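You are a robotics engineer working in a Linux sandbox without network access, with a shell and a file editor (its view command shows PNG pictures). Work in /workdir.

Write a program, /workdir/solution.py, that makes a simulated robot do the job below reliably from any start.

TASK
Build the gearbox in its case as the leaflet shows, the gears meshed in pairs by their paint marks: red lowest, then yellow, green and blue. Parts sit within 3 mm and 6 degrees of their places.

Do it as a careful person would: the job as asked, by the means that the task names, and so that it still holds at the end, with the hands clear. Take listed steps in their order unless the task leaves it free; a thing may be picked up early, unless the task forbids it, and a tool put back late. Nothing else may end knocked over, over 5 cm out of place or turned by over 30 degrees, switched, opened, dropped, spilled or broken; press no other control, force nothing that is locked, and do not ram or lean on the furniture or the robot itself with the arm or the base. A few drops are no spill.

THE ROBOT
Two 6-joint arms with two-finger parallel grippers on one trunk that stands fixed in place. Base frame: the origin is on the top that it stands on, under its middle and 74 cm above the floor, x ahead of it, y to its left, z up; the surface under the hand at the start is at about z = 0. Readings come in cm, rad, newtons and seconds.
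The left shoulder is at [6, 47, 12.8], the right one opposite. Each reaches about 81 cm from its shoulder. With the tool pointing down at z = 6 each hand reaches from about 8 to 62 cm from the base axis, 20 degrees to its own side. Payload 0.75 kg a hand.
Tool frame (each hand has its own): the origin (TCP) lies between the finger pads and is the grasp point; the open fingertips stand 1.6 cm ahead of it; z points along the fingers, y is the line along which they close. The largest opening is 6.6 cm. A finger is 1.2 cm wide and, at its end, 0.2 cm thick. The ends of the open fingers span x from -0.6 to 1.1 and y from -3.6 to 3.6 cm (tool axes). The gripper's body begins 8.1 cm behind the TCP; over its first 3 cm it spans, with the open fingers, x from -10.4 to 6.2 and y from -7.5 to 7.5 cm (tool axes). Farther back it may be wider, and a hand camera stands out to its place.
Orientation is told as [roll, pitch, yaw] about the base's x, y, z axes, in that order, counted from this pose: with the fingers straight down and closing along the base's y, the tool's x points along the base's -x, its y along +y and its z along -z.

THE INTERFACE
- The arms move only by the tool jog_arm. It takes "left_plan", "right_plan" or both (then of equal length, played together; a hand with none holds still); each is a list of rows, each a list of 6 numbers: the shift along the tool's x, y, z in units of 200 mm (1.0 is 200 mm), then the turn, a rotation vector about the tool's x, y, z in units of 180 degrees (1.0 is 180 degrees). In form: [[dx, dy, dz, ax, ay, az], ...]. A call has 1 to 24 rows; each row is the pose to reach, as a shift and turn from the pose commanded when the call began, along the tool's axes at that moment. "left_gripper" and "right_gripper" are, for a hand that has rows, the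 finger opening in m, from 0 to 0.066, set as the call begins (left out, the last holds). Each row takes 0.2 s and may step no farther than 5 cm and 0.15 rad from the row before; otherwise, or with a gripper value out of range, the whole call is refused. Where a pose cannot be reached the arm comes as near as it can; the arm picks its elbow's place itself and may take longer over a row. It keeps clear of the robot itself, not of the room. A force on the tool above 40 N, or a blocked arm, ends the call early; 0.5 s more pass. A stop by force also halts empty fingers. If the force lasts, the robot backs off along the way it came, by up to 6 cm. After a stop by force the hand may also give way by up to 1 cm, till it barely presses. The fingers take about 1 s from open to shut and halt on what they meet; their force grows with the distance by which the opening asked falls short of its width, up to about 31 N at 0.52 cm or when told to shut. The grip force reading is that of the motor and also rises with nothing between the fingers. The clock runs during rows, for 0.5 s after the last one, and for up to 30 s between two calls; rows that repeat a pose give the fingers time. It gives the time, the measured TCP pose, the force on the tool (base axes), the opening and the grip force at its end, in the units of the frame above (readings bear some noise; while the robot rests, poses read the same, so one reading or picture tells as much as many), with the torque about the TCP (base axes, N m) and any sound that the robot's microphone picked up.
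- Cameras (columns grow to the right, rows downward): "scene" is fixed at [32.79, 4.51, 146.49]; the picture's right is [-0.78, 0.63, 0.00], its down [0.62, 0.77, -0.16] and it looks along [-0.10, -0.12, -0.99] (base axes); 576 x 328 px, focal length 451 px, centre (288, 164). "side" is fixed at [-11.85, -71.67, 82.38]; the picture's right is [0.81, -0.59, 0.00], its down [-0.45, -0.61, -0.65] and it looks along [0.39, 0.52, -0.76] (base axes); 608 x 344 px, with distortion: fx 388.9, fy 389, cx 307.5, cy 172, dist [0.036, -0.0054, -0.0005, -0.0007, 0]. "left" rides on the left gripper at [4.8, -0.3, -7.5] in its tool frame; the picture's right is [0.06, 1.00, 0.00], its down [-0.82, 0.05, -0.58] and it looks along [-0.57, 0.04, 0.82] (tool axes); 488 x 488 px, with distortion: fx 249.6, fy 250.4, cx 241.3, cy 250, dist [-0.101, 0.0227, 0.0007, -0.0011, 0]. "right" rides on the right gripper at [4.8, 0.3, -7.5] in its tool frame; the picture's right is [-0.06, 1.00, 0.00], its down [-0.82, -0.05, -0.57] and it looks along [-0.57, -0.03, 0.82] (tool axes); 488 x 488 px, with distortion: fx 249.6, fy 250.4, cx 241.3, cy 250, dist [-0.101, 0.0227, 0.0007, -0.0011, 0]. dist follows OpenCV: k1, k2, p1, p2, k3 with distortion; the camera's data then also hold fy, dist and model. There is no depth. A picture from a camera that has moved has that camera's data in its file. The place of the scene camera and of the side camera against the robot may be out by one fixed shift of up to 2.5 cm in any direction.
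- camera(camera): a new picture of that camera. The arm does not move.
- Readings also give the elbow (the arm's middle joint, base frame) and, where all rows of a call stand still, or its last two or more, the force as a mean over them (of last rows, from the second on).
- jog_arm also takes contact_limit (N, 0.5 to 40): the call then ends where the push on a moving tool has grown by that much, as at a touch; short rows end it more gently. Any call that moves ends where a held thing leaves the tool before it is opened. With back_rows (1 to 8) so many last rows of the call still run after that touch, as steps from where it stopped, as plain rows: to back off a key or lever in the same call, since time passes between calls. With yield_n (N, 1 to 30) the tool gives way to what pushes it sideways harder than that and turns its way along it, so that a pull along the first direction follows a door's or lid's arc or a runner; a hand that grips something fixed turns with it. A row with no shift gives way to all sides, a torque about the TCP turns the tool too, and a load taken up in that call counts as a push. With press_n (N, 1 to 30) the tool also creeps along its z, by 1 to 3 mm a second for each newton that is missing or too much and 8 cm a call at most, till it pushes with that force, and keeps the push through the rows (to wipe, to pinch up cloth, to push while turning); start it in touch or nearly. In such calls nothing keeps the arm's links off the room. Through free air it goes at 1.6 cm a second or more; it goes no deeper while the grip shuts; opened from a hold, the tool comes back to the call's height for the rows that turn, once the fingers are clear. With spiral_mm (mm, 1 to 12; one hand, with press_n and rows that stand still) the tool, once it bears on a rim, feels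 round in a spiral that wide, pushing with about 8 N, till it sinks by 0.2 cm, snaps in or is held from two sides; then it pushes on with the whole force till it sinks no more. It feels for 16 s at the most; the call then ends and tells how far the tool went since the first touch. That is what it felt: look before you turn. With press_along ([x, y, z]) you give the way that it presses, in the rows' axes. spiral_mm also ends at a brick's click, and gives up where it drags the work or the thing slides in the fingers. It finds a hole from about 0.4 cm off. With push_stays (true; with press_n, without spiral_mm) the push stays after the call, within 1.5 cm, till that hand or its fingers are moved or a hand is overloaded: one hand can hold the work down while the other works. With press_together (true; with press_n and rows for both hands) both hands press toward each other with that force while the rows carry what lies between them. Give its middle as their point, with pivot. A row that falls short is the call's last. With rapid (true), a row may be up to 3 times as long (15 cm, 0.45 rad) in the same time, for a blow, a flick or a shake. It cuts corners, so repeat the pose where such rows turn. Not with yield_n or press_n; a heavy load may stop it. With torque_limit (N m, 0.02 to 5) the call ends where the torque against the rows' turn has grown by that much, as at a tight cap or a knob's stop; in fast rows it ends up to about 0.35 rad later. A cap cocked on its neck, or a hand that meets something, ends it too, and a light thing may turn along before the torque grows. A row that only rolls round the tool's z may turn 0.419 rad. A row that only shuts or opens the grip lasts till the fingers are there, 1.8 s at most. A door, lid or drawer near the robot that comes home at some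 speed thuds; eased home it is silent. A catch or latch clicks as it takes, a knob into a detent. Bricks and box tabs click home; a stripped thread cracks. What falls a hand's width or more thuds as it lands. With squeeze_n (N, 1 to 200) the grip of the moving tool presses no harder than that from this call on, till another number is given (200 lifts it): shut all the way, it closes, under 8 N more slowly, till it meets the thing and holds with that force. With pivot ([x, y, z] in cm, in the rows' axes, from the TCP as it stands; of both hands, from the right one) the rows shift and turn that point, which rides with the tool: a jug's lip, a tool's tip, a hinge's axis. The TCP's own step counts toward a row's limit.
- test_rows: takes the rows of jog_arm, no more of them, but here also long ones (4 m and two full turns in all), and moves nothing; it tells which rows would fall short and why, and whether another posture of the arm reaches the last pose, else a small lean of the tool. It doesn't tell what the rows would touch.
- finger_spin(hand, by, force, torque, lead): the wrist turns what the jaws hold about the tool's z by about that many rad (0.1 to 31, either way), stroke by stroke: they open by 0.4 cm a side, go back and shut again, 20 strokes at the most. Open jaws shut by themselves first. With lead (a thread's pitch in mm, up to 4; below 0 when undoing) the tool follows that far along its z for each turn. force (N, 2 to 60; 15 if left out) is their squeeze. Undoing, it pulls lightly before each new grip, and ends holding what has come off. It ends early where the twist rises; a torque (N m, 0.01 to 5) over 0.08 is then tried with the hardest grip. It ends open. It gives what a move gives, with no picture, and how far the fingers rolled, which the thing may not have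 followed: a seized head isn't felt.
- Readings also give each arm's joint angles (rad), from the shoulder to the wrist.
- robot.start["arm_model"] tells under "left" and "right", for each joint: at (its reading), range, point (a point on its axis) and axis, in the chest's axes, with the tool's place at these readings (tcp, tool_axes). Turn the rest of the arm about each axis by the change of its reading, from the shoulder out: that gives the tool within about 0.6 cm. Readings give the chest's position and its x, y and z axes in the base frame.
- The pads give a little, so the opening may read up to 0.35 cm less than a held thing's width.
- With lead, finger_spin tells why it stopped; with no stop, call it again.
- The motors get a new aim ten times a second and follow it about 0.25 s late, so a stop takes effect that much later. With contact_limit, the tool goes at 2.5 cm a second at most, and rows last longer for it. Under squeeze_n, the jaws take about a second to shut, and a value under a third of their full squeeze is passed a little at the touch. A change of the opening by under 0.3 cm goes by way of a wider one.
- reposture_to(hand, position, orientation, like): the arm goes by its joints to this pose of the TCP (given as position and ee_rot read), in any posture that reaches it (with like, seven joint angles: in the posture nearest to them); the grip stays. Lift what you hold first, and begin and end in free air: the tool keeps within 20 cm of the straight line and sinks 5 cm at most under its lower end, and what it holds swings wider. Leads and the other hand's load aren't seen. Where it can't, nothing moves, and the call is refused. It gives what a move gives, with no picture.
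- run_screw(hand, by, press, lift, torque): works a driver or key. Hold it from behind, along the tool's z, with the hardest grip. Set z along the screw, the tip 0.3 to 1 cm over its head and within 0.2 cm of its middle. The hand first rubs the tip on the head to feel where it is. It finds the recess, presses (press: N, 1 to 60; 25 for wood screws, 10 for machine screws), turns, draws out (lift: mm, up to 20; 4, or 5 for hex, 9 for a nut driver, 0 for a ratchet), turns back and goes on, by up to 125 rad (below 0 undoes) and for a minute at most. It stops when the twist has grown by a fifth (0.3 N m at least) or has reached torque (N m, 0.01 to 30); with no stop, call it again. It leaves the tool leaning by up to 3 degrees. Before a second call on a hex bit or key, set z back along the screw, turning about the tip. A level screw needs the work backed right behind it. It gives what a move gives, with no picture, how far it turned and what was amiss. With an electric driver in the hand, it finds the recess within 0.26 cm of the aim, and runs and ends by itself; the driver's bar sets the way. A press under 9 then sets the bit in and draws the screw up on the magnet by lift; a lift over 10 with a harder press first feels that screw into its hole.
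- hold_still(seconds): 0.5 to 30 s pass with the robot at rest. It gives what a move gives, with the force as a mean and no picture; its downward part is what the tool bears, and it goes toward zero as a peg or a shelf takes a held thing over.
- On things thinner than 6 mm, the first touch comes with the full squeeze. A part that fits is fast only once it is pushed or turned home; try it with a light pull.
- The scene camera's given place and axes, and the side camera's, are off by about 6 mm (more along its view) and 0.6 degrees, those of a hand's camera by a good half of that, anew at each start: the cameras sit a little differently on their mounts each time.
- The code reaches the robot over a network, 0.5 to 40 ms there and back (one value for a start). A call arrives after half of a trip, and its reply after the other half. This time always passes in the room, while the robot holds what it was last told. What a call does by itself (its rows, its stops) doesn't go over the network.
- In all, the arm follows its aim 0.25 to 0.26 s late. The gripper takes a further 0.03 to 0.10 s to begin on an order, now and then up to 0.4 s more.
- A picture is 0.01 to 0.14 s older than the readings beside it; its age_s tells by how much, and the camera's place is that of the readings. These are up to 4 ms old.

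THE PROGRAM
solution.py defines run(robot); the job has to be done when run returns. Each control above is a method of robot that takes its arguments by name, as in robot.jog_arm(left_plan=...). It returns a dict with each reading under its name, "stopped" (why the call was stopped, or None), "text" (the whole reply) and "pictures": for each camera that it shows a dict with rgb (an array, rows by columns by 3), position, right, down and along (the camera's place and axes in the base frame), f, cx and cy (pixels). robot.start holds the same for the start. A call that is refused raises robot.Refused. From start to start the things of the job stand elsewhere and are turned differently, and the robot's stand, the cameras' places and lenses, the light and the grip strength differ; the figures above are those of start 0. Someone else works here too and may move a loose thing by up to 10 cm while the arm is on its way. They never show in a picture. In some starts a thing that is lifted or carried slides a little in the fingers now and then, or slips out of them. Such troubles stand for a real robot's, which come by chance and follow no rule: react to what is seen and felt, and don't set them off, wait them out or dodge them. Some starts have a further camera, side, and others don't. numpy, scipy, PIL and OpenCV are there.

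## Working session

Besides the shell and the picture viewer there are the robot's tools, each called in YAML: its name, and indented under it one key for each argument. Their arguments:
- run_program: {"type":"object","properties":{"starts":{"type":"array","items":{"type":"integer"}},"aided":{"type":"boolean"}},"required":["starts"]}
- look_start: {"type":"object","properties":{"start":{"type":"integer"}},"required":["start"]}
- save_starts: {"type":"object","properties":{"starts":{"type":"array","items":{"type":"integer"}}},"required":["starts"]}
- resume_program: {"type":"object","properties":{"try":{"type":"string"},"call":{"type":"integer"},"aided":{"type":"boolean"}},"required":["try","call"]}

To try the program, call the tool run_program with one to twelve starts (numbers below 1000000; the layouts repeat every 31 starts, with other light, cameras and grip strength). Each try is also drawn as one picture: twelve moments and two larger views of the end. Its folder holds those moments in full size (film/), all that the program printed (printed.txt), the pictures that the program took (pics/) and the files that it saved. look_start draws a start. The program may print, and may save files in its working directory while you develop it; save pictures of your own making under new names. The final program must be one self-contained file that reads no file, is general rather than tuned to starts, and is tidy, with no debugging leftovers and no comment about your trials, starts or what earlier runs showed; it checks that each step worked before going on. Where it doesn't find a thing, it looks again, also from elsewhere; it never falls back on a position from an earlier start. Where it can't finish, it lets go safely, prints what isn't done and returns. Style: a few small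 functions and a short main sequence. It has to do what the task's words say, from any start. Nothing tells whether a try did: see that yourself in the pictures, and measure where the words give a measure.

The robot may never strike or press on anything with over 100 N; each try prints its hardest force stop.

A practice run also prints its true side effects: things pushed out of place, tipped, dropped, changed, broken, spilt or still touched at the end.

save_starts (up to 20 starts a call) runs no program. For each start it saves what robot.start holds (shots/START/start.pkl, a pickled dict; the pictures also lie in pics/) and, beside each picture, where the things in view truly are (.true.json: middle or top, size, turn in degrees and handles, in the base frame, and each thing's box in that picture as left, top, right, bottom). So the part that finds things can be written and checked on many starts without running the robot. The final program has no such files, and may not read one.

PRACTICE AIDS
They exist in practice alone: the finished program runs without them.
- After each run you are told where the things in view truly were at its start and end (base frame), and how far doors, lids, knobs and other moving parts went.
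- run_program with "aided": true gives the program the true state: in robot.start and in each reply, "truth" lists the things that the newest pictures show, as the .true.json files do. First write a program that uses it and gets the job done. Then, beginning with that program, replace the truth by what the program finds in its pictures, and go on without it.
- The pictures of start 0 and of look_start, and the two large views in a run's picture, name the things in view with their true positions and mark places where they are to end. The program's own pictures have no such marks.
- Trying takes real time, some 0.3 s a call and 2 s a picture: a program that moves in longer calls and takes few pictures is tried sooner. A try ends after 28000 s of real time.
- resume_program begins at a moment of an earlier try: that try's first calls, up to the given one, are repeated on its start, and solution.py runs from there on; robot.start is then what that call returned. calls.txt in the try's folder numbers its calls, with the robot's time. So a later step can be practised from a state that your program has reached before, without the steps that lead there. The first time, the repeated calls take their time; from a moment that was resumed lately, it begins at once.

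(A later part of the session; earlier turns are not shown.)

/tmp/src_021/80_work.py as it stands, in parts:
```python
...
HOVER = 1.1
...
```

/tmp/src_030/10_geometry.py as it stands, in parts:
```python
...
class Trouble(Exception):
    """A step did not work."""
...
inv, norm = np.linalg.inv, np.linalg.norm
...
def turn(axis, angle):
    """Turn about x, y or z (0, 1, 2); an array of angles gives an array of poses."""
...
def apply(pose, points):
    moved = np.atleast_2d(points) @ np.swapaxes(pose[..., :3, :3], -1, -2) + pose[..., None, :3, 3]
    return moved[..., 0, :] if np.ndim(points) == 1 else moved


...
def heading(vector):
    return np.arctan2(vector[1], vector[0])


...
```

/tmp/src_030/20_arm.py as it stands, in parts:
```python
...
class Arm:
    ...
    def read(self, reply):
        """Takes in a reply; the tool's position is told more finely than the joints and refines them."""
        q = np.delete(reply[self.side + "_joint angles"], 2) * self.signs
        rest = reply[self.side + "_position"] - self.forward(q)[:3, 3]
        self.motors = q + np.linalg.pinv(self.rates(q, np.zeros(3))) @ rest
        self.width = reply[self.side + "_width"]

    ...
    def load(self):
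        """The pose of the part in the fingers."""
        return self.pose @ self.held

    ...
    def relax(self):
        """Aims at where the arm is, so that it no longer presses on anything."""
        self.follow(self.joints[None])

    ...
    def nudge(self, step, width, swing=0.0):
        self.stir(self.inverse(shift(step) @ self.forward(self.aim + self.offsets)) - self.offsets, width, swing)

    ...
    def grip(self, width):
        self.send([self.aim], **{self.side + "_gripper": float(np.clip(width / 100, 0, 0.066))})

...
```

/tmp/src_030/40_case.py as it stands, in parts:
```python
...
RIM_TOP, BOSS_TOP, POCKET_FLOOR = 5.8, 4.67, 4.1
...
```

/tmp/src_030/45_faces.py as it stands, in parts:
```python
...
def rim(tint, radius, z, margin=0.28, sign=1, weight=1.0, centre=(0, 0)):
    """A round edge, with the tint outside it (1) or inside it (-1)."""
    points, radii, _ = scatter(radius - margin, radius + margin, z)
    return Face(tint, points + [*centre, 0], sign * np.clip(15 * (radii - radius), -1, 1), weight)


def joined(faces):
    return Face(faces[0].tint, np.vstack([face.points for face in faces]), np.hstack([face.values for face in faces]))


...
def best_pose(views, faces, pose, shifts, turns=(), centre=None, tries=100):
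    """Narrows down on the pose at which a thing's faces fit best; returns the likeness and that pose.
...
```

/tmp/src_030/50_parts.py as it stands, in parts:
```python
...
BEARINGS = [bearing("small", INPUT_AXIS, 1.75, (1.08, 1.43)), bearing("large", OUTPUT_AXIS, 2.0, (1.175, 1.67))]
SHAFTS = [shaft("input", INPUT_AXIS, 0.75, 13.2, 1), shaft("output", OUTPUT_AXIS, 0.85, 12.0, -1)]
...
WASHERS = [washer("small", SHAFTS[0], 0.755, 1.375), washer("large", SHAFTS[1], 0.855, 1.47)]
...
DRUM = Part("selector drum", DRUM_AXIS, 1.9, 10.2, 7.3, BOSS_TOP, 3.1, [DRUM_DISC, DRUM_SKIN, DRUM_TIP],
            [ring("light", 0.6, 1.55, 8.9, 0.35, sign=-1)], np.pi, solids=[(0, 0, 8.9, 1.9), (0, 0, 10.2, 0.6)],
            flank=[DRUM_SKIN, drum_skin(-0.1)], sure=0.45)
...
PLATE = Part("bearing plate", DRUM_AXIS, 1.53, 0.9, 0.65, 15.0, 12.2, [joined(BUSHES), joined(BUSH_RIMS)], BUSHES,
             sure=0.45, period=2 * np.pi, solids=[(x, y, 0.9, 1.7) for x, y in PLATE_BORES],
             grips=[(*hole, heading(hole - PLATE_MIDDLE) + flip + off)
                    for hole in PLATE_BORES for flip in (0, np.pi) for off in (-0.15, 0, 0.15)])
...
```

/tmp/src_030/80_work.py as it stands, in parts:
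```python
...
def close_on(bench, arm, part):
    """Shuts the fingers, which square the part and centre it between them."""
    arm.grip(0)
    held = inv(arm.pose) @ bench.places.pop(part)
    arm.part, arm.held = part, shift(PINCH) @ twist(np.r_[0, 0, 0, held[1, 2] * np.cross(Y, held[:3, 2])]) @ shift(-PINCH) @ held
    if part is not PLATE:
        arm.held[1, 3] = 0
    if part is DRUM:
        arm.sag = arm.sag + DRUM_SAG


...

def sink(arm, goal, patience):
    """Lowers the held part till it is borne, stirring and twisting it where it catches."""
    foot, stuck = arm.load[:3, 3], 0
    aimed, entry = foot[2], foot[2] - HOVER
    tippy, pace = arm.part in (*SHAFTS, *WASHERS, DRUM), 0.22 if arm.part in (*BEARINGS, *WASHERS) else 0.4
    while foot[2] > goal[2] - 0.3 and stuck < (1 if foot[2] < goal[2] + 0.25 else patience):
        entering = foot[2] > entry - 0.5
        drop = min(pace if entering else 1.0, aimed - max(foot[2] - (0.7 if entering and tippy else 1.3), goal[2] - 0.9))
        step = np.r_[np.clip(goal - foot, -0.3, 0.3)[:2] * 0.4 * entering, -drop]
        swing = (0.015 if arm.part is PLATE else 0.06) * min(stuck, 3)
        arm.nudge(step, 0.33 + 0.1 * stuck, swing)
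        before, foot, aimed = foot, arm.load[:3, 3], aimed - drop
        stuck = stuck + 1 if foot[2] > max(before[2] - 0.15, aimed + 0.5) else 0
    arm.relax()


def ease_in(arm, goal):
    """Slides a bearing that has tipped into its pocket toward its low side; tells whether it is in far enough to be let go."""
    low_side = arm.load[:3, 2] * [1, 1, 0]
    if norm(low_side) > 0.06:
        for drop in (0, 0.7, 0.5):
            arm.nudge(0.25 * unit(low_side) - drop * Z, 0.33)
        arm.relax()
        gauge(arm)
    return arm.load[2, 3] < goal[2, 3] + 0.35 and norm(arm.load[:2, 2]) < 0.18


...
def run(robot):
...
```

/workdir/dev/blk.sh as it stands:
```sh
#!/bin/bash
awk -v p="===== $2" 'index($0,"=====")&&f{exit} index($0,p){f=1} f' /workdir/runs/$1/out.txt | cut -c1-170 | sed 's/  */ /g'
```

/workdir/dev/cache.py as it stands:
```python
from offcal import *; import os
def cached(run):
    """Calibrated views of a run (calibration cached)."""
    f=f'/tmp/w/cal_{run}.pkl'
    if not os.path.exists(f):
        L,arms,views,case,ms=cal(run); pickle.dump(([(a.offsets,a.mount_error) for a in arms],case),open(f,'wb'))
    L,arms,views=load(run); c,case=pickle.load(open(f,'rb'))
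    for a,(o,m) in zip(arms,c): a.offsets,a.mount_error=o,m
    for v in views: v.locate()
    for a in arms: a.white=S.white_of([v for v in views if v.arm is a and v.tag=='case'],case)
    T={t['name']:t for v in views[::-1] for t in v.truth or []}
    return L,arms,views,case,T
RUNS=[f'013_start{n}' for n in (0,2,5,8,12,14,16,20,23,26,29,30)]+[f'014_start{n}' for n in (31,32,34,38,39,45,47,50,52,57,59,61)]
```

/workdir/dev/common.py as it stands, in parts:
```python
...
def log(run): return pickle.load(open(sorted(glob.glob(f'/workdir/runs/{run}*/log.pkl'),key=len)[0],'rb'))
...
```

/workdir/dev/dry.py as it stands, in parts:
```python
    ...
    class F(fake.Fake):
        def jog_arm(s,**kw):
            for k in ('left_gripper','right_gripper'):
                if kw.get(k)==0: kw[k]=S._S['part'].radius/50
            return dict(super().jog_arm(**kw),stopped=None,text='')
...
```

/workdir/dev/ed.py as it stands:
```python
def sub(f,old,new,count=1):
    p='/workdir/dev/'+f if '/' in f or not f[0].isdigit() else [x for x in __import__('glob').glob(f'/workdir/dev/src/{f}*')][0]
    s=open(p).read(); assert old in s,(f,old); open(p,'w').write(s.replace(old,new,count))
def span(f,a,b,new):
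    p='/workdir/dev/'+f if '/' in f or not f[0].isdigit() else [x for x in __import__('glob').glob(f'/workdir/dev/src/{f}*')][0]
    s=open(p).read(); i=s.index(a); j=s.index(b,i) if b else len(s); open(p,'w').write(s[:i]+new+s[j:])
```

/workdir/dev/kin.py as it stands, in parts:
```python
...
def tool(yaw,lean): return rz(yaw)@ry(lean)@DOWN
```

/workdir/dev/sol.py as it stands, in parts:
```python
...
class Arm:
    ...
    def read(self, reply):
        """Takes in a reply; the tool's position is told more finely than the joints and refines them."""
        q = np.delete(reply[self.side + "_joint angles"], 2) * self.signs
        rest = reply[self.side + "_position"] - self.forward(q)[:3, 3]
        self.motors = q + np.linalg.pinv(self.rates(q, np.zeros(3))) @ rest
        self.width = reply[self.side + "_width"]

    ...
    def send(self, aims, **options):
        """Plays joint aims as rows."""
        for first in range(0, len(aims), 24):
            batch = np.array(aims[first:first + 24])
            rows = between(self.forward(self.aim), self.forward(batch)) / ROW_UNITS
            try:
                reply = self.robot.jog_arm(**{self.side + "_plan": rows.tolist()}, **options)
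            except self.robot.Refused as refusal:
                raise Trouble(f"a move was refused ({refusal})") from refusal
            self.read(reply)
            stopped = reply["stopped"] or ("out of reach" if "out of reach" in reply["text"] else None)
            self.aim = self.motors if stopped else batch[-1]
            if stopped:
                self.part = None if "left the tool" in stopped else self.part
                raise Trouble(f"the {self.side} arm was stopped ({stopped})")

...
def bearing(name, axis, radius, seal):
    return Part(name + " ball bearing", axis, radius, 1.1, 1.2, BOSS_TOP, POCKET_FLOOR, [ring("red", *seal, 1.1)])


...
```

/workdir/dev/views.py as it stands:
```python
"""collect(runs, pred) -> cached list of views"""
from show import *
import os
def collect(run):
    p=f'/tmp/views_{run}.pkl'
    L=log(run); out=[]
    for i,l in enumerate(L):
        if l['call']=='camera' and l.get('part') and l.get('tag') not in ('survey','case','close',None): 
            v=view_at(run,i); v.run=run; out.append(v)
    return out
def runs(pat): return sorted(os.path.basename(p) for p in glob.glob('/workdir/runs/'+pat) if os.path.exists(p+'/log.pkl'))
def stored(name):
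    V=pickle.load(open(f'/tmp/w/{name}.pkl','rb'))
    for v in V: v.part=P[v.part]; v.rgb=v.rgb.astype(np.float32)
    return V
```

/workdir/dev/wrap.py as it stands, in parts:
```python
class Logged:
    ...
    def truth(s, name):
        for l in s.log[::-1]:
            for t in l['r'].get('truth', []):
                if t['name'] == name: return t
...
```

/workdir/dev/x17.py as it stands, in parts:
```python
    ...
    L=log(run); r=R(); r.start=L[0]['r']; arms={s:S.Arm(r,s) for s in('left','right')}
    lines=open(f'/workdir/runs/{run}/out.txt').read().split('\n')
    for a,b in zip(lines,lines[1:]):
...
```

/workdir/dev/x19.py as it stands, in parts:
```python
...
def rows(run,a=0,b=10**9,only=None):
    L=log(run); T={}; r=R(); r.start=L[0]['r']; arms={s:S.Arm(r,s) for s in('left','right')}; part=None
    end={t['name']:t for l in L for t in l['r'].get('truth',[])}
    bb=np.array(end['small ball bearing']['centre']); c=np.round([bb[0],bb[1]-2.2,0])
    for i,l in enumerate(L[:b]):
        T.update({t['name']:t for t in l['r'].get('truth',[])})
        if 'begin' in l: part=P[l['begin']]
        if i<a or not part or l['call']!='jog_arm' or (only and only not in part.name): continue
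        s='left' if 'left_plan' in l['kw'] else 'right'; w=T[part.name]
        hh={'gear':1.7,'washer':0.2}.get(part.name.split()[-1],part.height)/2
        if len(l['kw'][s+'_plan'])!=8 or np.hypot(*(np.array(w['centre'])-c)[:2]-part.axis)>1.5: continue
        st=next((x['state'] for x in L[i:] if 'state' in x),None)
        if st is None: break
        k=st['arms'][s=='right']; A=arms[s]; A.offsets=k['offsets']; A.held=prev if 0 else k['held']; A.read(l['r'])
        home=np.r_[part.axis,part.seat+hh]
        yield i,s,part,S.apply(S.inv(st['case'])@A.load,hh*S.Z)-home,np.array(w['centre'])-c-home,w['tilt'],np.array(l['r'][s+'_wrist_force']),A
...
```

```bash
cd /workdir/dev; cat > x28.py <<'E'
from views import *
np.set_printoptions(precision=2,suppress=True,linewidth=200)
V=stored('tallviews'); seen={}
holes=S.joined([S.rim("light",0.3,S.RIM_TOP,0.28,centre=h) for h in S.BOLT_HOLES])
for v in V:
    if v.part is not S.DRUM: continue
    t=v.truth[v.part.name]
    if t['centre'][2]<12 or t['tilt']>90: continue
    case=v.state['case']; load=v.tool@v.held
    bel=S.apply(S.inv(case)@load,5.1*S.Z); tru=np.array(t['centre'])-v.c
    lk,c2=S.best_pose([v],[holes],case,[0.8*S.X,0.8*S.Y])
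    bel2=S.apply(S.inv(c2)@load,5.1*S.Z)
    F=S.turn(2,-(S.heading(v.tool[:3,1])-np.pi/2))[:3,:3]
    print(v.run[1:3],v.run[-2:],v.i,'lean %4.1f'%np.arcsin(v.tool[2,0]),'tru-bel',F@(tru-bel),'corr %.2f'%lk,(F@(bel2-bel))[:2],'tilt',t['tilt'],'bel',np.degrees(F@load[:3,2])[:2].round(0))
E
python3 x28.py
```

```text
22 35 751 lean -0.6 tru-bel [ 0.05  0.02 -0.02] corr 0.49 [ 0.03 -0.05] tilt 1 bel [ 0. -0.]
22 35 770 lean -0.6 tru-bel [ 0.08 -0.09  0.07] corr 0.50 [ 0.04 -0.07] tilt 1 bel [-1. -0.]
22 41 602 lean -0.3 tru-bel [-0.04 -0.    0.04] corr 0.75 [ 0.08 -0.07] tilt 1 bel [ 1. -1.]
22 43 657 lean  0.0 tru-bel [-0.14 -0.    0.07] corr 0.66 [-0.09  0.06] tilt 2 bel [ 0. -1.]
27 36 678 lean  0.5 tru-bel [-0.11  0.    0.04] corr 0.93 [-0.01  0.01] tilt 1 bel [ 0. -1.]
27 42 636 lean -0.1 tru-bel [ 0.03  0.15 -0.06] corr 0.76 [0.02 0.05] tilt 0 bel [ 0. -1.]
27 44 625 lean -0.1 tru-bel [ 0.08  0.04 -0.08] corr 0.77 [-0.02  0.02] tilt 1 bel [ 0. -1.]
27 46 614 lean -0.1 tru-bel [-0.05 -0.13 -0.02] corr 0.74 [-0.02 -0.03] tilt 0 bel [ 0. -0.]
27 48 610 lean  0.1 tru-bel [ 0.01 -0.01 -0.04] corr 0.75 [0.   0.03] tilt 1 bel [ 0. -0.]
27 51 698 lean -0.4 tru-bel [-0.    0.03 -0.03] corr 0.66 [ 0.02 -0.04] tilt 1 bel [ 1. -1.]
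27 51 716 lean -0.3 tru-bel [ 0.05 -0.02 -0.04] corr 0.81 [ 0.05 -0.03] tilt 1 bel [-1. -0.]
27 51 766 lean -0.4 tru-bel [-0.03 -0.06  0.04] corr 0.65 [ 0.05 -0.04] tilt 1 bel [1. 1.]
27 51 790 lean -0.4 tru-bel [-0.05 -0.02  0.06] corr 0.86 [-0.03 -0.07] tilt 1 bel [0. 1.]
27 53 794 lean -0.5 tru-bel [-0.16  0.05  0.07] corr 0.61 [-0.06 -0.02] tilt 1 bel [ 1. -1.]
27 54 860 lean -0.5 tru-bel [-0.08  0.    0.  ] corr 0.72 [-0.02 -0.04] tilt 1 bel [ 1. -1.]
27 54 876 lean -0.4 tru-bel [ 0.03  0.07 -0.03] corr 0.57 [0.02 0.01] tilt 2 bel [-0. -1.]
27 54 896 lean -0.5 tru-bel [-0.14  0.05  0.01] corr 0.78 [-0.02 -0.04] tilt 1 bel [0. 1.]
30 47 620 lean  0.9 tru-bel [ 0.05 -0.    0.17] corr 0.68 [ 0.03 -0.09] tilt 1 bel [-0.  2.]
30 53 622 lean -0.5 tru-bel [-0.15  0.09  0.05] corr 0.86 [-0.06  0.01] tilt 0 bel [-0. -0.]
30 54 632 lean -0.5 tru-bel [-0.04  0.03  0.07] corr 0.90 [-0.02 -0.05] tilt 1 bel [-0.  0.]
30 60 701 lean  0.8 tru-bel [-0.41  0.03  0.06] corr 0.83 [-0.38 -0.11] tilt 2 bel [ 0. -2.]
30 65 657 lean -0.3 tru-bel [-0.11  0.08 -0.  ] corr 0.78 [0.   0.01] tilt 0 bel [0. 0.]
30 67 632 lean  0.5 tru-bel [-0.05 -0.    0.06] corr 0.91 [0.01 0.  ] tilt 1 bel [0. 0.]
30 86 911 lean  0.8 tru-bel [-0.25  0.08  0.06] corr 0.68 [-0.06  0.15] tilt 2 bel [-1.  1.]
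30 86 929 lean  0.9 tru-bel [-0.22  0.13  0.09] corr 0.66 [-0.07  0.14] tilt 3 bel [ 0. -0.]
30 86 947 lean  0.8 tru-bel [-0.15  0.11  0.07] corr 0.77 [-0.06  0.12] tilt 3 bel [ 0. -0.]
30 86 965 lean  0.9 tru-bel [-0.18  0.16  0.07] corr 0.77 [-0.06  0.14] tilt 3 bel [ 0. -0.]
```

```bash
cd /workdir/dev; python3 x19.py 030_start58 250 285 | cut -c1-130; ./blk.sh 030_start51 "input shaft" | grep -v "see [hf]" | cut -c1-150; python3 x19.py 030_start51 228 320 | cut -c1-130 | head -50
```

```text
252 [-0.14 -0.04  3.14] [ 0.1 -0.2  3. ] 2 [ 4.6 -9.5 -0.2] [ 0.01 -0.02]
253 [0.07 0.07 4.51] [ 0.3 -0.2  4.4] 1 [ 3.5 -8.   1.1] [-0.   -0.01]
254 [0.04 0.03 4.16] [ 0.3 -0.3  4. ] 1 [  4.6 -13.    1.8] [ 0. -0.]
255 [0.04 0.1  4.08] [ 0.3 -0.2  4. ] 1 [ 0.6  0.  -1.4] [-0. -0.]
256 [0.03 0.06 3.65] [ 0.3 -0.2  3.5] 1 [ 3.6 -9.7  0.7] [-0. -0.]
257 [0.03 0.05 3.65] [ 0.3 -0.2  3.5] 2 [ 3.1 -7.7  1.4] [-0.  0.]
258 [0.4  0.12 3.64] [ 0.6 -0.2  3.5] 2 [ 3.2 -6.9  0.9] [-0.    0.01]
259 [ 0.03 -0.15  3.51] [ 0.2 -0.4  3.4] 2 [  4.5 -10.    5. ] [-0.    0.01]
260 [ 0.3  -0.12  3.51] [ 0.5 -0.4  3.4] 2 [  6.2 -13.6   5.6] [-0.01  0.01]
269 [-0.03  0.09  3.59] [ 0.1 -0.   3.5] 2 [ 2.2 -6.6 -2.4] [ 0.01 -0.01]
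270 [-0.1   0.02  4.33] [ 0.  -0.1  4.2] 2 [ 1.7 -5.2 -2.8] [-0. -0.]
271 [-0.07 -0.02  4.93] [ 0.  -0.1  4.8] 1 [ 3.9 -9.1  1.6] [-0.01  0.01]
272 [0.35 0.3  4.13] [0.5 0.2 4. ] 2 [  6.3 -13.   -0.6] [ 0. -0.]
273 [-0.04 -0.04  5.32] [ 0.1 -0.1  5.2] 1 [ 2.2 -6.3  2. ] [-0.01  0.02]
274 [0.31 0.2  4.91] [0.4 0.1 4.8] 1 [  6.9 -12.8   1.1] [-0.01  0.  ]
275 [-0.05 -0.02  5.2 ] [ 0.  -0.1  5.1] 1 [  4.9 -11.2   1.5] [-0.01  0.01]
276 [0.17 0.15 5.36] [ 0.2 -0.   5.2] 1 [  6.1 -11.3   2.4] [-0.01  0.01]
277 [-0.12 -0.08  4.76] [ 0.  -0.2  4.6] 1 [  8.6 -17.8   2.2] [-0.  0.]
278 [-0.16  0.07  4.86] [-0.1 -0.   4.7] 1 [-0.5  2.2 -3.8] [-0.01  0.01]
279 [0.08 0.24 4.2 ] [0.2 0.1 4.1] 1 [ 3.7 -8.4 -2. ] [-0. -0.]
280 [-0.18  0.04  4.59] [-0.1 -0.1  4.5] 1 [  5.  -11.    2.7] [-0.01  0.01]
281 [0.15 0.04 4.57] [ 0.2 -0.1  4.4] 1 [  5.4 -11.3   1.5] [-0.01  0.01]
282 [-0.05  0.09  3.73] [ 0.  -0.   3.6] 1 [  8.2 -17.5   2.2] [-0.  0.]
283 [-0.26  0.08  4.37] [-0.2 -0.   4.2] 1 [  3.8 -10.6   1.5] [-0.01  0.01]
284 [0.06 0.2  4.59] [0.2 0.1 4.5] 1 [ 1.7 -2.7  0.1] [-0.01  0.01]
[213 343s] ===== input shaft T[50.9, 15.3, 7.0] tilt 0 z[0.4, 13.6]
[213 343s] plan left lean -0.3 roll 0.2 cost 0.2 home
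[219 355s] settle 1 [ 0.04 -0.01 0.13] T[50.9, 15.3, 7.0] tilt 0 z[0.4, 13.6]
[222 358s] settle 1 [-0.06 -0.01 0.07] T[50.9, 15.3, 7.0] tilt 0 z[0.4, 13.6]
[224 360s] closed 1.4 T[50.9, 15.3, 7.0] tilt 0 z[0.4, 13.6]
 see plumb 0.78 [0. 0.04 0.04] [ 0. -0.02 0. ]
[234 373s] settle 3 [ 0.01 0.08 -0.14] T[42.1, 2.3, 12.7] tilt 0 z[6.1, 19.3]
[249 404s] sink [4.5 4.46 3.87 3.64 3.74 3.78 3.46 3.61 3.65 3.43 3.56 3.51 3.41 3.4 ] T[42.2, 1.9, 11.8] tilt 6 z[5.1, 18.5]
 see plumb 0.73 [ 0. -0.01 0.15] [-0.01 -0.09 -0. ]
[257 410s] settle 1 [-0.04 -0.07 0.26] T[42.0, 2.2, 13.2] tilt 0 z[6.6, 19.8]
[268 433s] sink [4.89 4.22 4.3 3.24 3.71 3.49 3.36 3.35 3.34 3.35] T[42.1, 2.2, 11.8] tilt 4 z[5.1, 18.4]
 see plumb 0.73 [ 0. -0.02 0.1 ] [ 0. -0.04 -0. ]
The input shaft: the left hand does not reach.
[275 437s] closed 1.43 T[42.0, 2.4, 15.2] tilt 3 z[8.6, 21.9]
[280 447s] settle 2 [0.06 0.07 0.15] T[24.2, 24.6, 8.0] tilt 1 z[1.3, 14.6]
[286 458s] sink [2.04 1.68 1.32 0.97 0.91] T[24.2, 24.6, 6.6] tilt 0 z[0.0, 13.2]
[288 461s] plan left lean -0.3 roll 0.2 cost 0.3 home
[293 467s] settle 1 [ 0.06 -0.12 0.22] T[24.2, 24.6, 6.6] tilt 0 z[0.0, 13.2]
[296 470s] settle 1 [-0.01 -0.01 0.01] T[24.2, 24.6, 6.6] tilt 0 z[0.0, 13.2]
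[298 472s] closed 1.43 T[24.2, 24.6, 6.6] tilt 0 z[0.0, 13.2]
 see plumb 0.77 [ 0. -0.01 -0.01] [ 0. 0. -0.]
[308 486s] settle 3 [ 0.07 -0.02 0.15] T[42.2, 2.1, 13.0] tilt 2 z[6.4, 19.7]
[317 504s] sink [3.99 3.34 3.26 2.92 1.73 0.69 0.03 0.03] T[42.0, 2.2, 8.4] tilt 0 z[1.8, 15.0]
[320 506s] DONE is T[42.0, 2.2, 8.4] tilt 0 z[1.8, 15.0]
232 [-0.09  0.01  4.17] [0.  0.1 4.1] 0 [ 3.6 -5.4  1.2] [ 0.01 -0.01]
233 [-0.01  0.03  3.38] [0.1 0.1 3.3] 1 [  9.3 -12.3   2.3] [ 0.01 -0.01]
234 [0.03 0.06 4.36] [0.1 0.1 4.3] 0 [  9.2 -12.4   2.4] [ 0. -0.]
235 [0.07 0.01 4.5 ] [0.2 0.1 4.5] 0 [ 5.4 -9.1  1.4] [-0.  0.]
236 [0.32 0.18 4.46] [0.4 0.2 4.4] 1 [ 5.1 -5.5  1.9] [-0.01  0.01]
237 [0.14 0.13 3.87] [0.3 0.2 3.8] 0 [ 8.7 -9.8  2.1] [0. 0.]
238 [-0.13  0.    3.64] [0.  0.1 3.6] 0 [-0.3 -1.9 -2.3] [0. 0.]
239 [-0.12 -0.02  3.74] [0.  0.  3.7] 1 [ 0.4  1.3 -1.8] [-0.    0.01]
240 [0.2  0.22 3.78] [0.3 0.2 3.7] 2 [ 0.1  2.2 -2. ] [-0.01  0.  ]
241 [-0.03  0.19  3.46] [0.1 0.1 3.4] 2 [ 2.3 -2.7 -0.6] [-0. -0.]
242 [-0.07 -0.1   3.61] [ 0.1 -0.2  3.6] 3 [ 4.6 -5.8  1.5] [-0.01  0.01]
243 [0.13 0.08 3.65] [0.3 0.  3.6] 3 [ 2.6 -2.7 -0.4] [-0.01  0.01]
244 [-0.01  0.09  3.43] [0.2 0.  3.4] 3 [ 5.4 -5.7  1.7] [-0.  0.]
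245 [-0.12 -0.03  3.56] [ 0.1 -0.2  3.5] 3 [ 3.4 -4.7  1.9] [-0.01  0.01]
246 [0.03 0.09 3.51] [0.2 0.  3.5] 3 [ 6.2 -6.8  2.1] [-0.01  0.01]
247 [-0.04 -0.16  3.41] [ 0.2 -0.4  3.4] 4 [  8.7 -10.2   5.5] [-0.01  0.01]
248 [-0.01 -0.11  3.39] [ 0.2 -0.4  3.4] 6 [ 5.5 -6.3  2.2] [-0.01  0.01]
257 [-0.08 -0.02  4.76] [0.  0.  4.8] 0 [ 5.9 -8.3  2. ] [-0.  0.]
258 [ 0.01 -0.07  4.89] [0.  0.  4.9] 1 [ 2.9 -3.   1.4] [-0.01  0.01]
259 [0.15 0.21 4.22] [0.2 0.3 4.2] 0 [ 7.9 -8.9  0.9] [-0.    0.01]
260 [-0.1   0.06  4.3 ] [-0.1  0.1  4.3] 1 [ 2.2 -4.1 -0.6] [-0.01  0.01]
261 [-0.01  0.09  3.24] [0.  0.2 3.3] 0 [ 10.2 -12.5   1.8] [-0.  0.]
262 [-0.14  0.08  3.71] [0.  0.1 3.7] 2 [ 2.1 -2.2 -0.9] [-0.01  0.01]
263 [0.08 0.22 3.49] [0.2 0.1 3.5] 3 [ 4.9 -5.3  1.5] [-0.01  0.01]
264 [-0.08  0.02  3.36] [ 0.  -0.1  3.4] 3 [ 7.1 -9.5  6.1] [-0.01  0.01]
265 [-0.15  0.04  3.35] [ 0.  -0.1  3.4] 4 [-1.9  1.9 -1.4] [-0.01  0.02]
266 [-0.16  0.05  3.34] [0.  0.  3.4] 3 [ 2.7 -3.2  3.4] [-0.01  0.01]
267 [-0.06  0.09  3.35] [0.1 0.  3.4] 4 [-2.9  3.2 -1. ] [-0.01  0.02]
306 [-0.21 -0.2   3.78] [ 0.  -0.2  3.8] 0 [ 2.8 -4.1  0.4] [ 0.01 -0.01]
307 [-0.09  0.02  4.01] [0.1 0.  4. ] 1 [ 2.  -3.  -1.5] [ 0.01 -0.01]
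308 [ 0.07 -0.    4.65] [ 0.2 -0.1  4.6] 2 [ 5.1 -6.6  1.2] [-0.  0.]
309 [0.08 0.05 3.99] [0.2 0.  3.9] 2 [ 5.7 -7.   0.8] [0. 0.]
310 [-0.    0.12  3.34] [0.1 0.1 3.3] 1 [ 5.4 -6.8 -0.4] [ 0.01 -0.  ]
311 [-0.02  0.04  3.26] [0.1 0.  3.2] 1 [ 0.2 -0.8 -1.2] [ 0. -0.]
312 [-0.05  0.02  2.92] [0.1 0.  2.9] 1 [ 2.9 -3.7  0.6] [ 0. -0.]
313 [-0.07  0.05  1.73] [0.  0.  1.7] 1 [ 4.7 -5.3 -0.2] [ 0. -0.]
314 [-0.1   0.09  0.69] [0.  0.1 0.7] 1 [ 2.2 -5.  -0.5] [ 0. -0.]
315 [-0.12  0.11  0.03] [0.  0.1 0. ] 1 [ 3.  -3.4 -0.2] [0. 0.]
316 [ 0.02 -0.1   0.03] [0. 0. 0.] 0 [ 1.1 -2.9  5.1] [-0.01  0.02]
```

```bash
cd /workdir/dev; ./blk.sh 030_start58 "input shaft" | sed -n '/plan right/,+8p' | cut -c1-150; python3 - <<'E'
from views import *
L=log('030_start58'); print([i for i,l in enumerate(L) if l['call']=='camera' and 385<i<420])
E
grep -h -A400 "===== output shaft" ../runs/0{22,27,30}*/out.txt | awk '/===== red/{f=0} /===== output shaft/{f=1} f&&/see hover/{print $3}' | sort -n | head -20 | tr '\n' ' '; python3 show.py 030_start58:391,394,398,403
```

```text
[387 639s] plan right lean -0.0 roll -0.3 cost 0.1 home
 see hover 0.81 [ 0.01 -0.78 0. ] 
[393 652s] settle 1 [0.14 0.16 0. ] T[17.9, -2.8, 6.6] tilt 0 z[0.0, 13.2]
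 see hover 0.63 [0.06 0.03 0. ] 
[397 658s] settle 2 [ 0.08 0.02 -0.03] T[17.9, -2.8, 6.6] tilt 0 z[0.0, 13.2]
 see hover 0.43 [ 0.01 -0.65 0. ] 
The input shaft: it is no longer where it was.
[418 677s] find is at [18.43 -2.29 0. ] 6 0.42 [41.8 16.69 0.4 ] [0. 0. 1.] T[17.9, -2.8, 6.6] tilt 0 z[0.0, 13.2]
[436 691s] find is at [ 33.1 -15.22 4. ] 6 0.53 [ 43.67 -27.85 0.4 ] [0. 0. 1.] T[17.9, -2.8, 6.6] tilt 0 z[0.0, 13.2]
[391, 394, 398, 403, 406, 409, 412, 415, 418]
0.43 0.63 0.7 0.7 0.71 0.71 0.71 0.72 0.72 0.73 0.73 0.73 0.73 0.74 0.74 0.75 0.75 0.76 0.76 0.77 
```

View /workdir/pics/a.png

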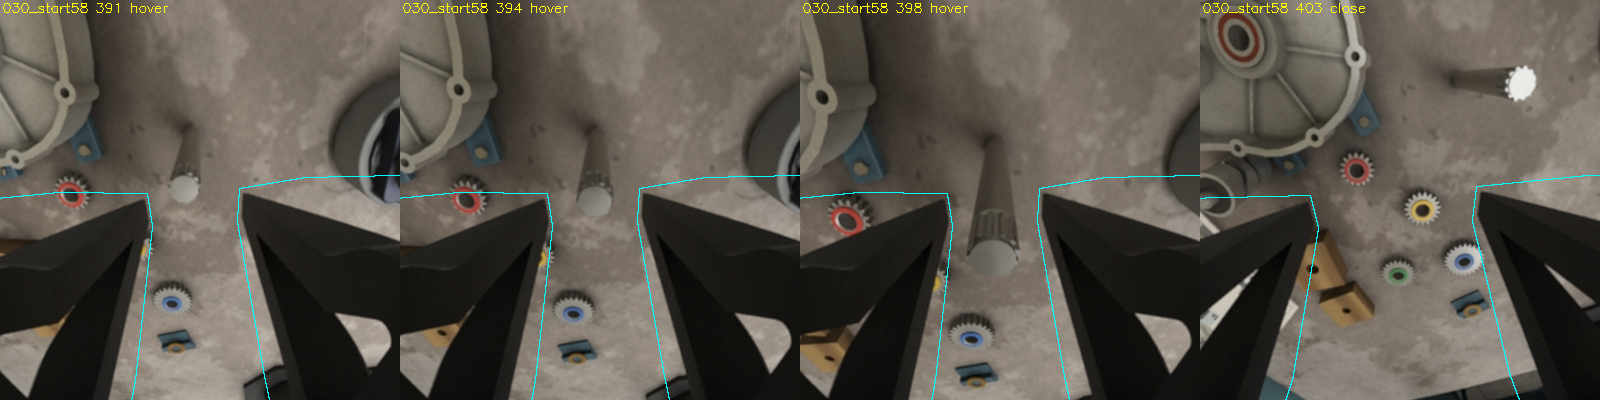

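```bash
cd /workdir/dev; cat > x29.py <<'E'
from views import *
nh=0
for run in runs('0[123]*'):
    if not os.path.exists(f'/workdir/runs/{run}/out.txt'): continue
    txt=open(f'/workdir/runs/{run}/out.txt').read(); nh+=txt.count('plan ')
    if 'left the tool' not in txt: continue
    L=log(run); T={}; part=None
    for i,l in enumerate(L):
        T.update({t['name']:t for t in l['r'].get('truth',[])})
        if 'begin' in l: part=l['begin']
        if 'state' in l and l['state']['case'] is not None: case=l['state']['case']
        if l['call']=='jog_arm':
            if 0 in [l['kw'].get('left_gripper'),l['kw'].get('right_gripper')]: i0=i; c0=l['r']['clock']
            if 'left the tool' in (l['r']['stopped'] or '') and part:
                T2=dict(T)
                for x in L[i:i+12]: T2.update({t['name']:t for t in x['r'].get('truth',[])})
                t=T2[part]; s='left' if 'left_plan' in l['kw'] else 'right'
                ab=''.join(w[0] for w in part.replace('marked ','').split())
                print(run,i,ab,'call+%d %.0fs'%(i-i0,l['r']['clock']-c0),'z %.0f'%l['r'][s+'_position'][2],'->z',t['centre'][2],'tilt',t['tilt'],'case dist %.0f'%np.hypot(*(case[:2,3]-t['centre'][:2])),'OK' if 'DONE '+ab+' ' in txt else 'no')
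print(nh)
E
python3 x29.py
```

```text
014_start34 383 sbb call+3 4s z 13 ->z 0.6 tilt 180 case dist 10 no
014_start50 276 sbb call+23 31s z 7 ->z 4.7 tilt 0 case dist 4 no
014_start61 110 sbb call+3 4s z 12 ->z 0.6 tilt 180 case dist 40 no
015_start34 113 sbb call+3 4s z 10 ->z 0.6 tilt 0 case dist 17 no
015_start34 183 sbb call+3 3s z 8 ->z 1.8 tilt 90 case dist 18 no
018_start34 261 rig call+7 10s z 18 ->z 4.3 tilt 118 case dist 7 no
018_start38 277 rig call+2 1s z 4 ->z 0.9 tilt 0 case dist 14 no
018_start38 357 rig call+10 17s z 17 ->z 3.5 tilt 0 case dist 6 no
018_start39 288 rig call+12 21s z 17 ->z 0.9 tilt 0 case dist 38 no
018_start39 364 rig call+3 3s z 6 ->z 0.9 tilt 0 case dist 38 no
018_start39 507 rig call+1 2s z 10 ->z 6.1 tilt 0 case dist 3 no
018_start45 361 rig call+11 19s z 17 ->z 3.5 tilt 0 case dist 6 no
018_start47 438 rig call+2 2s z 12 ->z 6.1 tilt 0 case dist 3 no
018_start50 420 rig call+0 0s z 3 ->z 0.9 tilt 0 case dist 23 no
018_start61 594 rig call+10 16s z 17 ->z 5.5 tilt 140 case dist 3 no
019_start31 354 rog call+12 22s z 15 ->z 4.2 tilt 24 case dist 6 no
019_start34 418 yig call+3 3s z 6 ->z 0.9 tilt 0 case dist 26 OK
019_start34 655 bog call+1 2s z 16 ->z 11.2 tilt 0 case dist 2 no
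019_start35 145 lbb call+3 3s z 6 ->z 0.6 tilt 0 case dist 34 OK
019_start45 166 sbb call+3 3s z 6 ->z 5.0 tilt 13 case dist 2 no
019_start61 237 rig call+3 4s z 9 ->z 0.9 tilt 180 case dist 19 OK
021_start33 144 lbb call+3 5s z 12 ->z 0.6 tilt 180 case dist 32 OK
021_start33 357 rog call+2 3s z 24 ->z 0.9 tilt 0 case dist 25 OK
021_start33 616 bog call+2 2s z 24 ->z 0.9 tilt 0 case dist 16 OK
021_start34 318 yog call+3 5s z 14 ->z 1.7 tilt 29 case dist 21 no
021_start35 470 bog call+3 4s z 14 ->z 0.9 tilt 0 case dist 16 OK
021_start37 113 sbb call+3 4s z 12 ->z 0.6 tilt 180 case dist 16 OK
021_start37 403 yog call+3 3s z 24 ->z 0.9 tilt 0 case dist 29 OK
021_start47 119 sbb call+3 5s z 11 ->z 3.2 tilt 0 case dist 6 no
022_start34 352 yig call+3 4s z 11 ->z 0.9 tilt 0 case dist 21 OK
022_start34 456 yig call+3 4s z 15 ->z 0.9 tilt 180 case dist 11 OK
022_start35 449 gog call+0 0s z 5 ->z 0.9 tilt 0 case dist 15 OK
022_start35 540 big call+1 2s z 6 ->z 0.9 tilt 0 case dist 44 OK
022_start61 484 gog call+3 5s z 26 ->z 0.9 tilt 180 case dist 22 OK
027_start34 114 sbb call+0 0s z 5 ->z 0.6 tilt 0 case dist 18 OK
027_start34 445 yog call+3 4s z 9 ->z 0.9 tilt 0 case dist 26 OK
027_start34 482 yog call+0 0s z 5 ->z 0.9 tilt 0 case dist 28 OK
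027_start44 656 bp call+3 4s z 11 ->z 0.5 tilt 0 case dist 43 OK
027_start51 269 rig call+3 4s z 16 ->z 0.9 tilt 180 case dist 24 OK
030_start56 277 rig call+3 4s z 15 ->z 0.9 tilt 0 case dist 18 OK
030_start56 468 gig call+7 12s z 18 ->z 4.6 tilt 131 case dist 8 OK
030_start56 672 gig call+1 1s z 4 ->z 4.6 tilt 131 case dist 8 OK
030_start58 146 lbb call+3 5s z 11 ->z 0.6 tilt 0 case dist 19 OK
030_start60 159 lbb call+14 28s z 7 ->z 5.3 tilt 0 case dist 3 OK
1015
```

```bash
cd /workdir/dev; python3 - <<'E'
from views import *
L=log('030_start56'); print([i for i,l in enumerate(L) if l['call']=='camera' and 465<i<508])
E
python3 show.py 030_start56:491,494,497,500,503,506,473,476; cat evalfind.py
```

```text
[473, 476, 479, 482, 485, 488, 491, 494, 497, 500, 503, 506]
from cache import *; import time
exec(open('sol.py').read().replace("    return {parts[pair[0]]","    find_parts.debug=merits,found\n    return {parts[pair[0]]"))
ab=lambda n:''.join(w[0] for w in n.replace('marked ','').split())
for r in (sys.argv[2:] or RUNS)[int(sys.argv[1])::2]:
    L,arms,views,case,T=cached(r); t=time.time(); sv=[v for v in views if v.tag=='survey'][:28]; parts=PARTS+EMPTY_BLOCKS
    F=find_parts(sv,parts); P=F; sc,po=find_parts.debug; a,b=linear_sum_assignment(-sc); tot=sc[a,b].sum(); out=''
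    for i,j in zip(a,b):
        part=parts[i]; s2=sc.copy(); s2[i,j]=0; margin=tot-s2[linear_sum_assignment(-s2)].sum()
        if part in EMPTY_BLOCKS: continue
        if part not in P: out+=f' {ab(part.name)} MISSING'; continue
        c=apply(P[part],[-2.9,-0.85,0]) if part is PLATE else P[part][:3,3]
        e=norm(c[:2]-T[part.name]['centre'][:2]) if part.name in T else 0
        y=np.degrees(wrap(heading(P[part][:,0])-np.radians(T[part.name]['yaw']+90*(part is PLATE)),part.period)) if part in WASHERS+[PLATE] else 0
        if e>1.8 or margin<0.1 or sc[i,j]<0.17 or abs(y)>10: out+=f' [{ab(part.name)} s{sc[i,j]+part.sure-.1:.2f} m{margin:.2f} e{e:.1f} y{y:.0f}]'
    lf=find_leaflet(sv,case); l=inv(case)@lf
    pickle.dump(({p.name:q for p,q in P.items()},lf),open(f'/tmp/w/found_{r}.pkl','wb'))
    print(r,round(time.time()-t),'empty',sum(p in P for p in EMPTY_BLOCKS),'leaf',l[:2,3].round(1),round(heading(l[:,0]),2),out,flush=True)
```

View /workdir/pics/a.png

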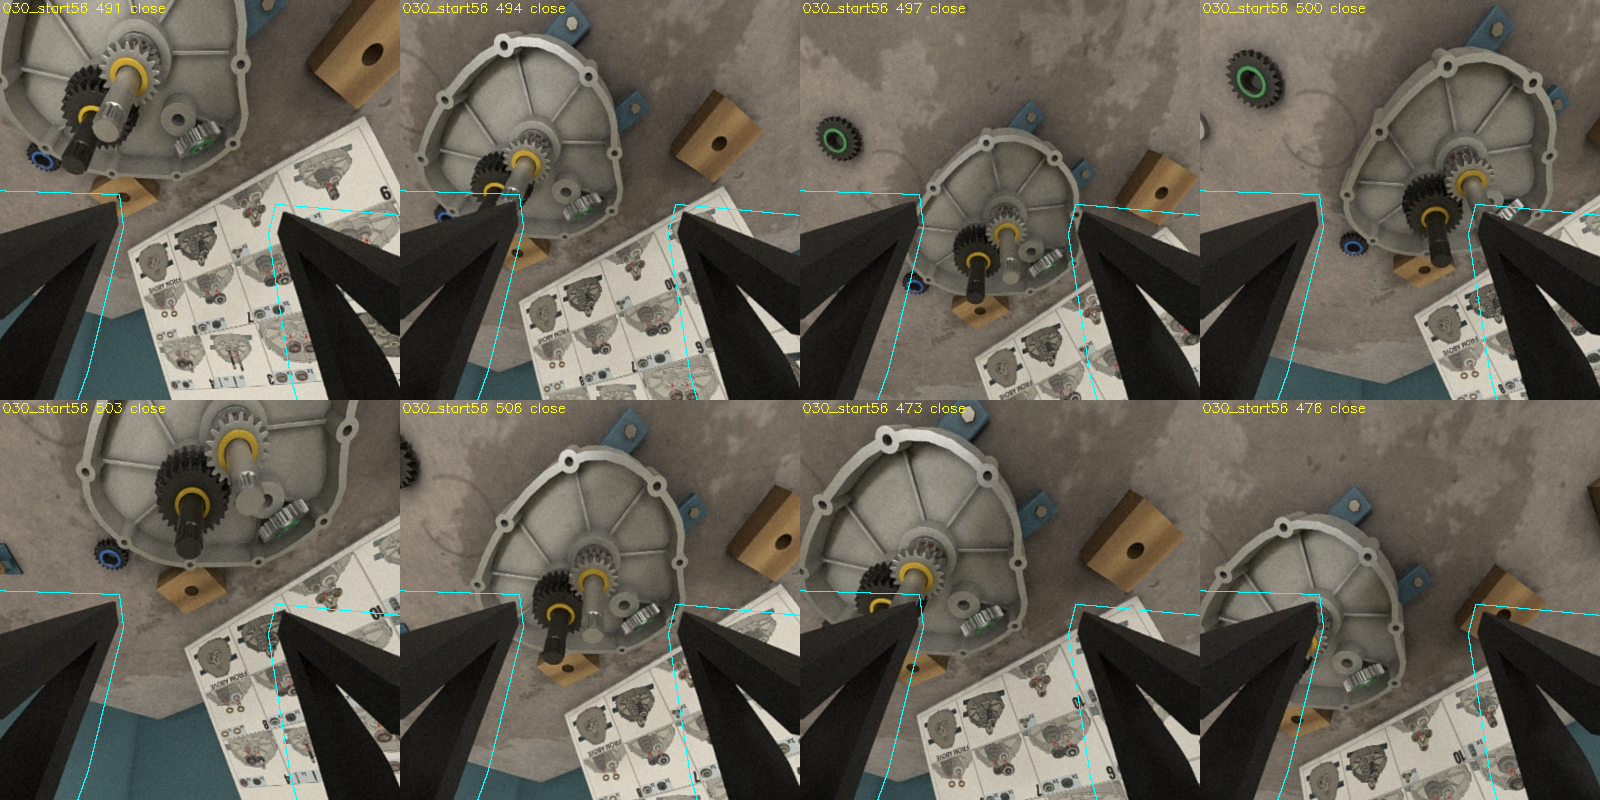

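```bash
cd /workdir/dev; cat resume.py x_sink.py ed.py; cat > /tmp/e1.py <<'E'
from ed import *
# bearings
sub('50','axis, radius, 1.1, 1.2, BOSS_TOP','axis, radius, 1.1, 1.1, BOSS_TOP')
sub('80','''    arm.grip(0)
    held = inv''','''    arm.grip(0)
    if arm.width < 0.5:
        part.pinch -= 0.12
        raise Trouble("the fingers shut above it")
    held = inv''')
# sink
span('80','def sink(','def ease_in','''def sink(arm, goal, patience):
    """Lowers the held part till it is borne, stirring and twisting it where it catches."""
    aimed = lowest = arm.load[2, 3]
    entry, stuck = aimed - HOVER, 0
    tippy, pace = arm.part in (*SHAFTS, *WASHERS, DRUM), 0.22 if arm.part in (*BEARINGS, *WASHERS) else 0.4
    while lowest > goal[2] - 0.3 and stuck < (1 if lowest < goal[2] + 0.25 else patience):
        entering = lowest > entry - 0.5
        drop = min(pace if entering else 1.0, aimed - max(lowest - (0.7 if entering and tippy else 1.3), goal[2] - 0.9))
        step = np.r_[np.clip(goal - arm.load[:3, 3], -0.3, 0.3)[:2] * 0.4 * entering, -drop]
        swing = (0.015 if arm.part is PLATE else 0.06) * min(stuck, 3)
        arm.nudge(step, 0.33 + 0.1 * stuck, swing)
        height, aimed = arm.load[2, 3], aimed - drop
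        stuck = stuck + 1 if height > max(lowest - 0.15, aimed + 0.5) else 0
        lowest = min(lowest, height)
    arm.relax()


''')
E
python3 /tmp/e1.py 2>&1 || PYTHONPATH=$PYTHONPATH:. python3 /tmp/e1.py; grep -n "def ease_in" -B22 src/80_work.py | head -30
```

```text
def restore(robot):
    import pickle
    D = pickle.load(open('/workdir/dev/states.pkl', 'rb'))
    key = min(D, key=lambda k: norm(np.r_[D[k]['left'], D[k]['right']] - np.r_[robot.start['left_position'], robot.start['right_position']]) + 0.001 * abs(D[k]['clock'] - robot.start['clock']))
    d, now = D[key], robot.start; print('resuming', key, d['part'])
    robot.start = d['start']; bench = Bench(robot); robot.start = now; s = d['state']
    for arm, k in zip(bench.arms, s['arms']):
        arm.offsets, arm.mount_error, arm.white, arm.sag, arm.aim = k['offsets'], k['mount_error'], k['white'], k['sag'], k['aim']; arm.read(now)
    P = {p.name: p for p in PARTS + EMPTY_BLOCKS}
    bench.case = s['case']; bench.fixtures += [wall(s['case']), *columns(s['case'], CASE_SOLIDS), tent(s['leaflet'])]; _S.update(leaflet=s['leaflet'], bench=bench)
    bench.places = {P[k]: v for k, v in s['places'].items()}; bench.holders = {P[k]: v for k, v in s['holders'].items()}; bench.built = [P[k] for k in s['built']]
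    return bench, P[d['part']]


def run(robot):
    if 'left_position' not in robot.start: robot.start = robot.hold_still(seconds=0.5)
    bench, part = restore(robot); _S['part'] = part; part.pinch = 1.2
    lift = part.entry - part.seat + HOVER; t0 = robot.start['clock']; first = bench.places[part]
    def tips(arm): return apply(arm.pose, [[x, y * arm.width / 2, 1.6] for x in (-0.3, 0.8) for y in (-1, 1)])[:, 2].min()
    for off in [(0, 0), (0.15, 0), (-0.2, 0), (0, 0.15), (0, -0.15), (0, 0), (0.1, 0.1), (0, 0)]:
        try:
            move, _ = plan(bench, part); pick(bench, part, move); arm = move.arm
            goal = handiest(bench, arm, bench.home(part) @ turn(2, YAWS * (part is not PLATE)), lift)
            hover = shift(lift * Z) @ goal
            bench.go(arm, raised(arm, hover @ inv(arm.held), 1)); check_hold(arm)
            offset = off[0] * np.cross(arm.pose[:3, 1], Z) + off[1] * arm.pose[:3, 1] * [1, 1, 0]
            arm.settle(shift(offset) @ hover @ inv(arm.held), PLUMB, arm.held[:3, 3])
            print('TRY', off, 'over %.2f' % (tips(arm) - arm.load[2, 3]))
            sink(arm, goal[:3, 3] + offset, 2)
            gauge(arm); low = arm.load[:3, 2] * [1, 1, 0]; print('    tip %.2f over %.2f' % (tips(arm), tips(arm) - arm.load[2, 3]), low)
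            if norm(low) > 0.07:
                for step in (0.25 * unit(low), 0.25 * unit(low) - 0.7 * Z, 0.25 * unit(low) - 0.5 * Z):
                    arm.nudge(step, 0.33); _say('   push', _true(), 'tip %.2f' % tips(arm))
                arm.follow(arm.joints[None]); gauge(arm)
            rise(arm, max(hover[2, 3] + 0.5 - arm.load[2, 3], 1)); check_hold(arm)
            set_down(bench, arm, handiest(bench, arm, first @ turn(2, YAWS), 3.5))
        except Trouble as t:
            print('trouble', t, _true()); break
def sub(f,old,new,count=1):
    p='/workdir/dev/'+f if '/' in f or not f[0].isdigit() else [x for x in __import__('glob').glob(f'/workdir/dev/src/{f}*')][0]
    s=open(p).read(); assert old in s,(f,old); open(p,'w').write(s.replace(old,new,count))
def span(f,a,b,new):
    p='/workdir/dev/'+f if '/' in f or not f[0].isdigit() else [x for x in __import__('glob').glob(f'/workdir/dev/src/{f}*')][0]
    s=open(p).read(); i=s.index(a); j=s.index(b,i) if b else len(s); open(p,'w').write(s[:i]+new+s[j:])
Traceback (most recent call last):
  File "/tmp/e1.py", line 1, in <module>
    from ed import *
ModuleNotFoundError: No module named 'ed'
109-    close_on(bench, arm, part)
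110-    rise(arm, 5 if part in SHAFTS else 4)
111-    check_hold(arm)
112-
113-
114-def sink(arm, goal, patience):
115-    """Lowers the held part till it is borne, stirring and twisting it where it catches."""
116-    aimed = lowest = arm.load[2, 3]
117-    entry, stuck = aimed - HOVER, 0
118-    tippy, pace = arm.part in (*SHAFTS, *WASHERS, DRUM), 0.22 if arm.part in (*BEARINGS, *WASHERS) else 0.4
119-    while lowest > goal[2] - 0.3 and stuck < (1 if lowest < goal[2] + 0.25 else patience):
120-        entering = lowest > entry - 0.5
121-        drop = min(pace if entering else 1.0, aimed - max(lowest - (0.7 if entering and tippy else 1.3), goal[2] - 0.9))
122-        step = np.r_[np.clip(goal - arm.load[:3, 3], -0.3, 0.3)[:2] * 0.4 * entering, -drop]
123-        swing = (0.015 if arm.part is PLATE else 0.06) * min(stuck, 3)
124-        arm.nudge(step, 0.33 + 0.1 * stuck, swing)
125-        height, aimed = arm.load[2, 3], aimed - drop
126-        stuck = stuck + 1 if height > max(lowest - 0.15, aimed + 0.5) else 0
127-        lowest = min(lowest, height)
128-    arm.relax()
129-
130-
131:def ease_in(arm, goal):
```

```bash
cd /workdir/dev; sed -e "s/if v.part is not S.DRUM: continue/if v.tag!='plumb': continue/; s/if t\['centre'\]\[2\]<12 or/if/" -e 's/^    print(.*/    R_.append([*(F@(tru-bel))[:2],*(F@(bel2-bel))[:2],lk,np.arcsin(v.tool[2,0]),t["tilt"],int(v.run[1:3]),int(v.run[-2:])])/; s/seen={}/R_=[]/' x28.py > /tmp/x.py; cat >> /tmp/x.py <<'E'
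R_=np.array(R_); print(len(R_),'mean',R_.mean(0)[:5],'std',R_.std(0)[:5],'after',(R_[:,:2]-R_[:,2:4]).std(0)); print(R_[np.argsort(-np.hypot(*R_[:,:2].T))[:8]])
E
PYTHONPATH=$PYTHONPATH:. python3 /tmp/x.py
```

```text
71 mean [ 0.01  0.05  0.01 -0.01  0.82] std [0.11 0.06 0.03 0.02 0.09] after [0.11 0.06]
[[-0.33  0.01 -0.01 -0.02  0.86 -0.45  5.   27.   54.  ]
 [ 0.26  0.11  0.04 -0.01  0.82 -0.57  1.   30.   58.  ]
 [-0.25  0.11 -0.02 -0.01  0.79 -0.18  0.   27.   42.  ]
 [ 0.06  0.26  0.03 -0.01  0.89 -0.39  0.   27.   54.  ]
 [-0.22  0.09  0.01 -0.    0.86 -0.58  1.   30.   65.  ]
 [ 0.2  -0.1   0.01 -0.01  0.82 -0.18  1.   22.   37.  ]
 [-0.21  0.08  0.01 -0.02  0.9  -0.29  5.   30.   51.  ]
 [-0.09  0.19  0.01 -0.01  0.84 -0.28  1.   30.   56.  ]]
```

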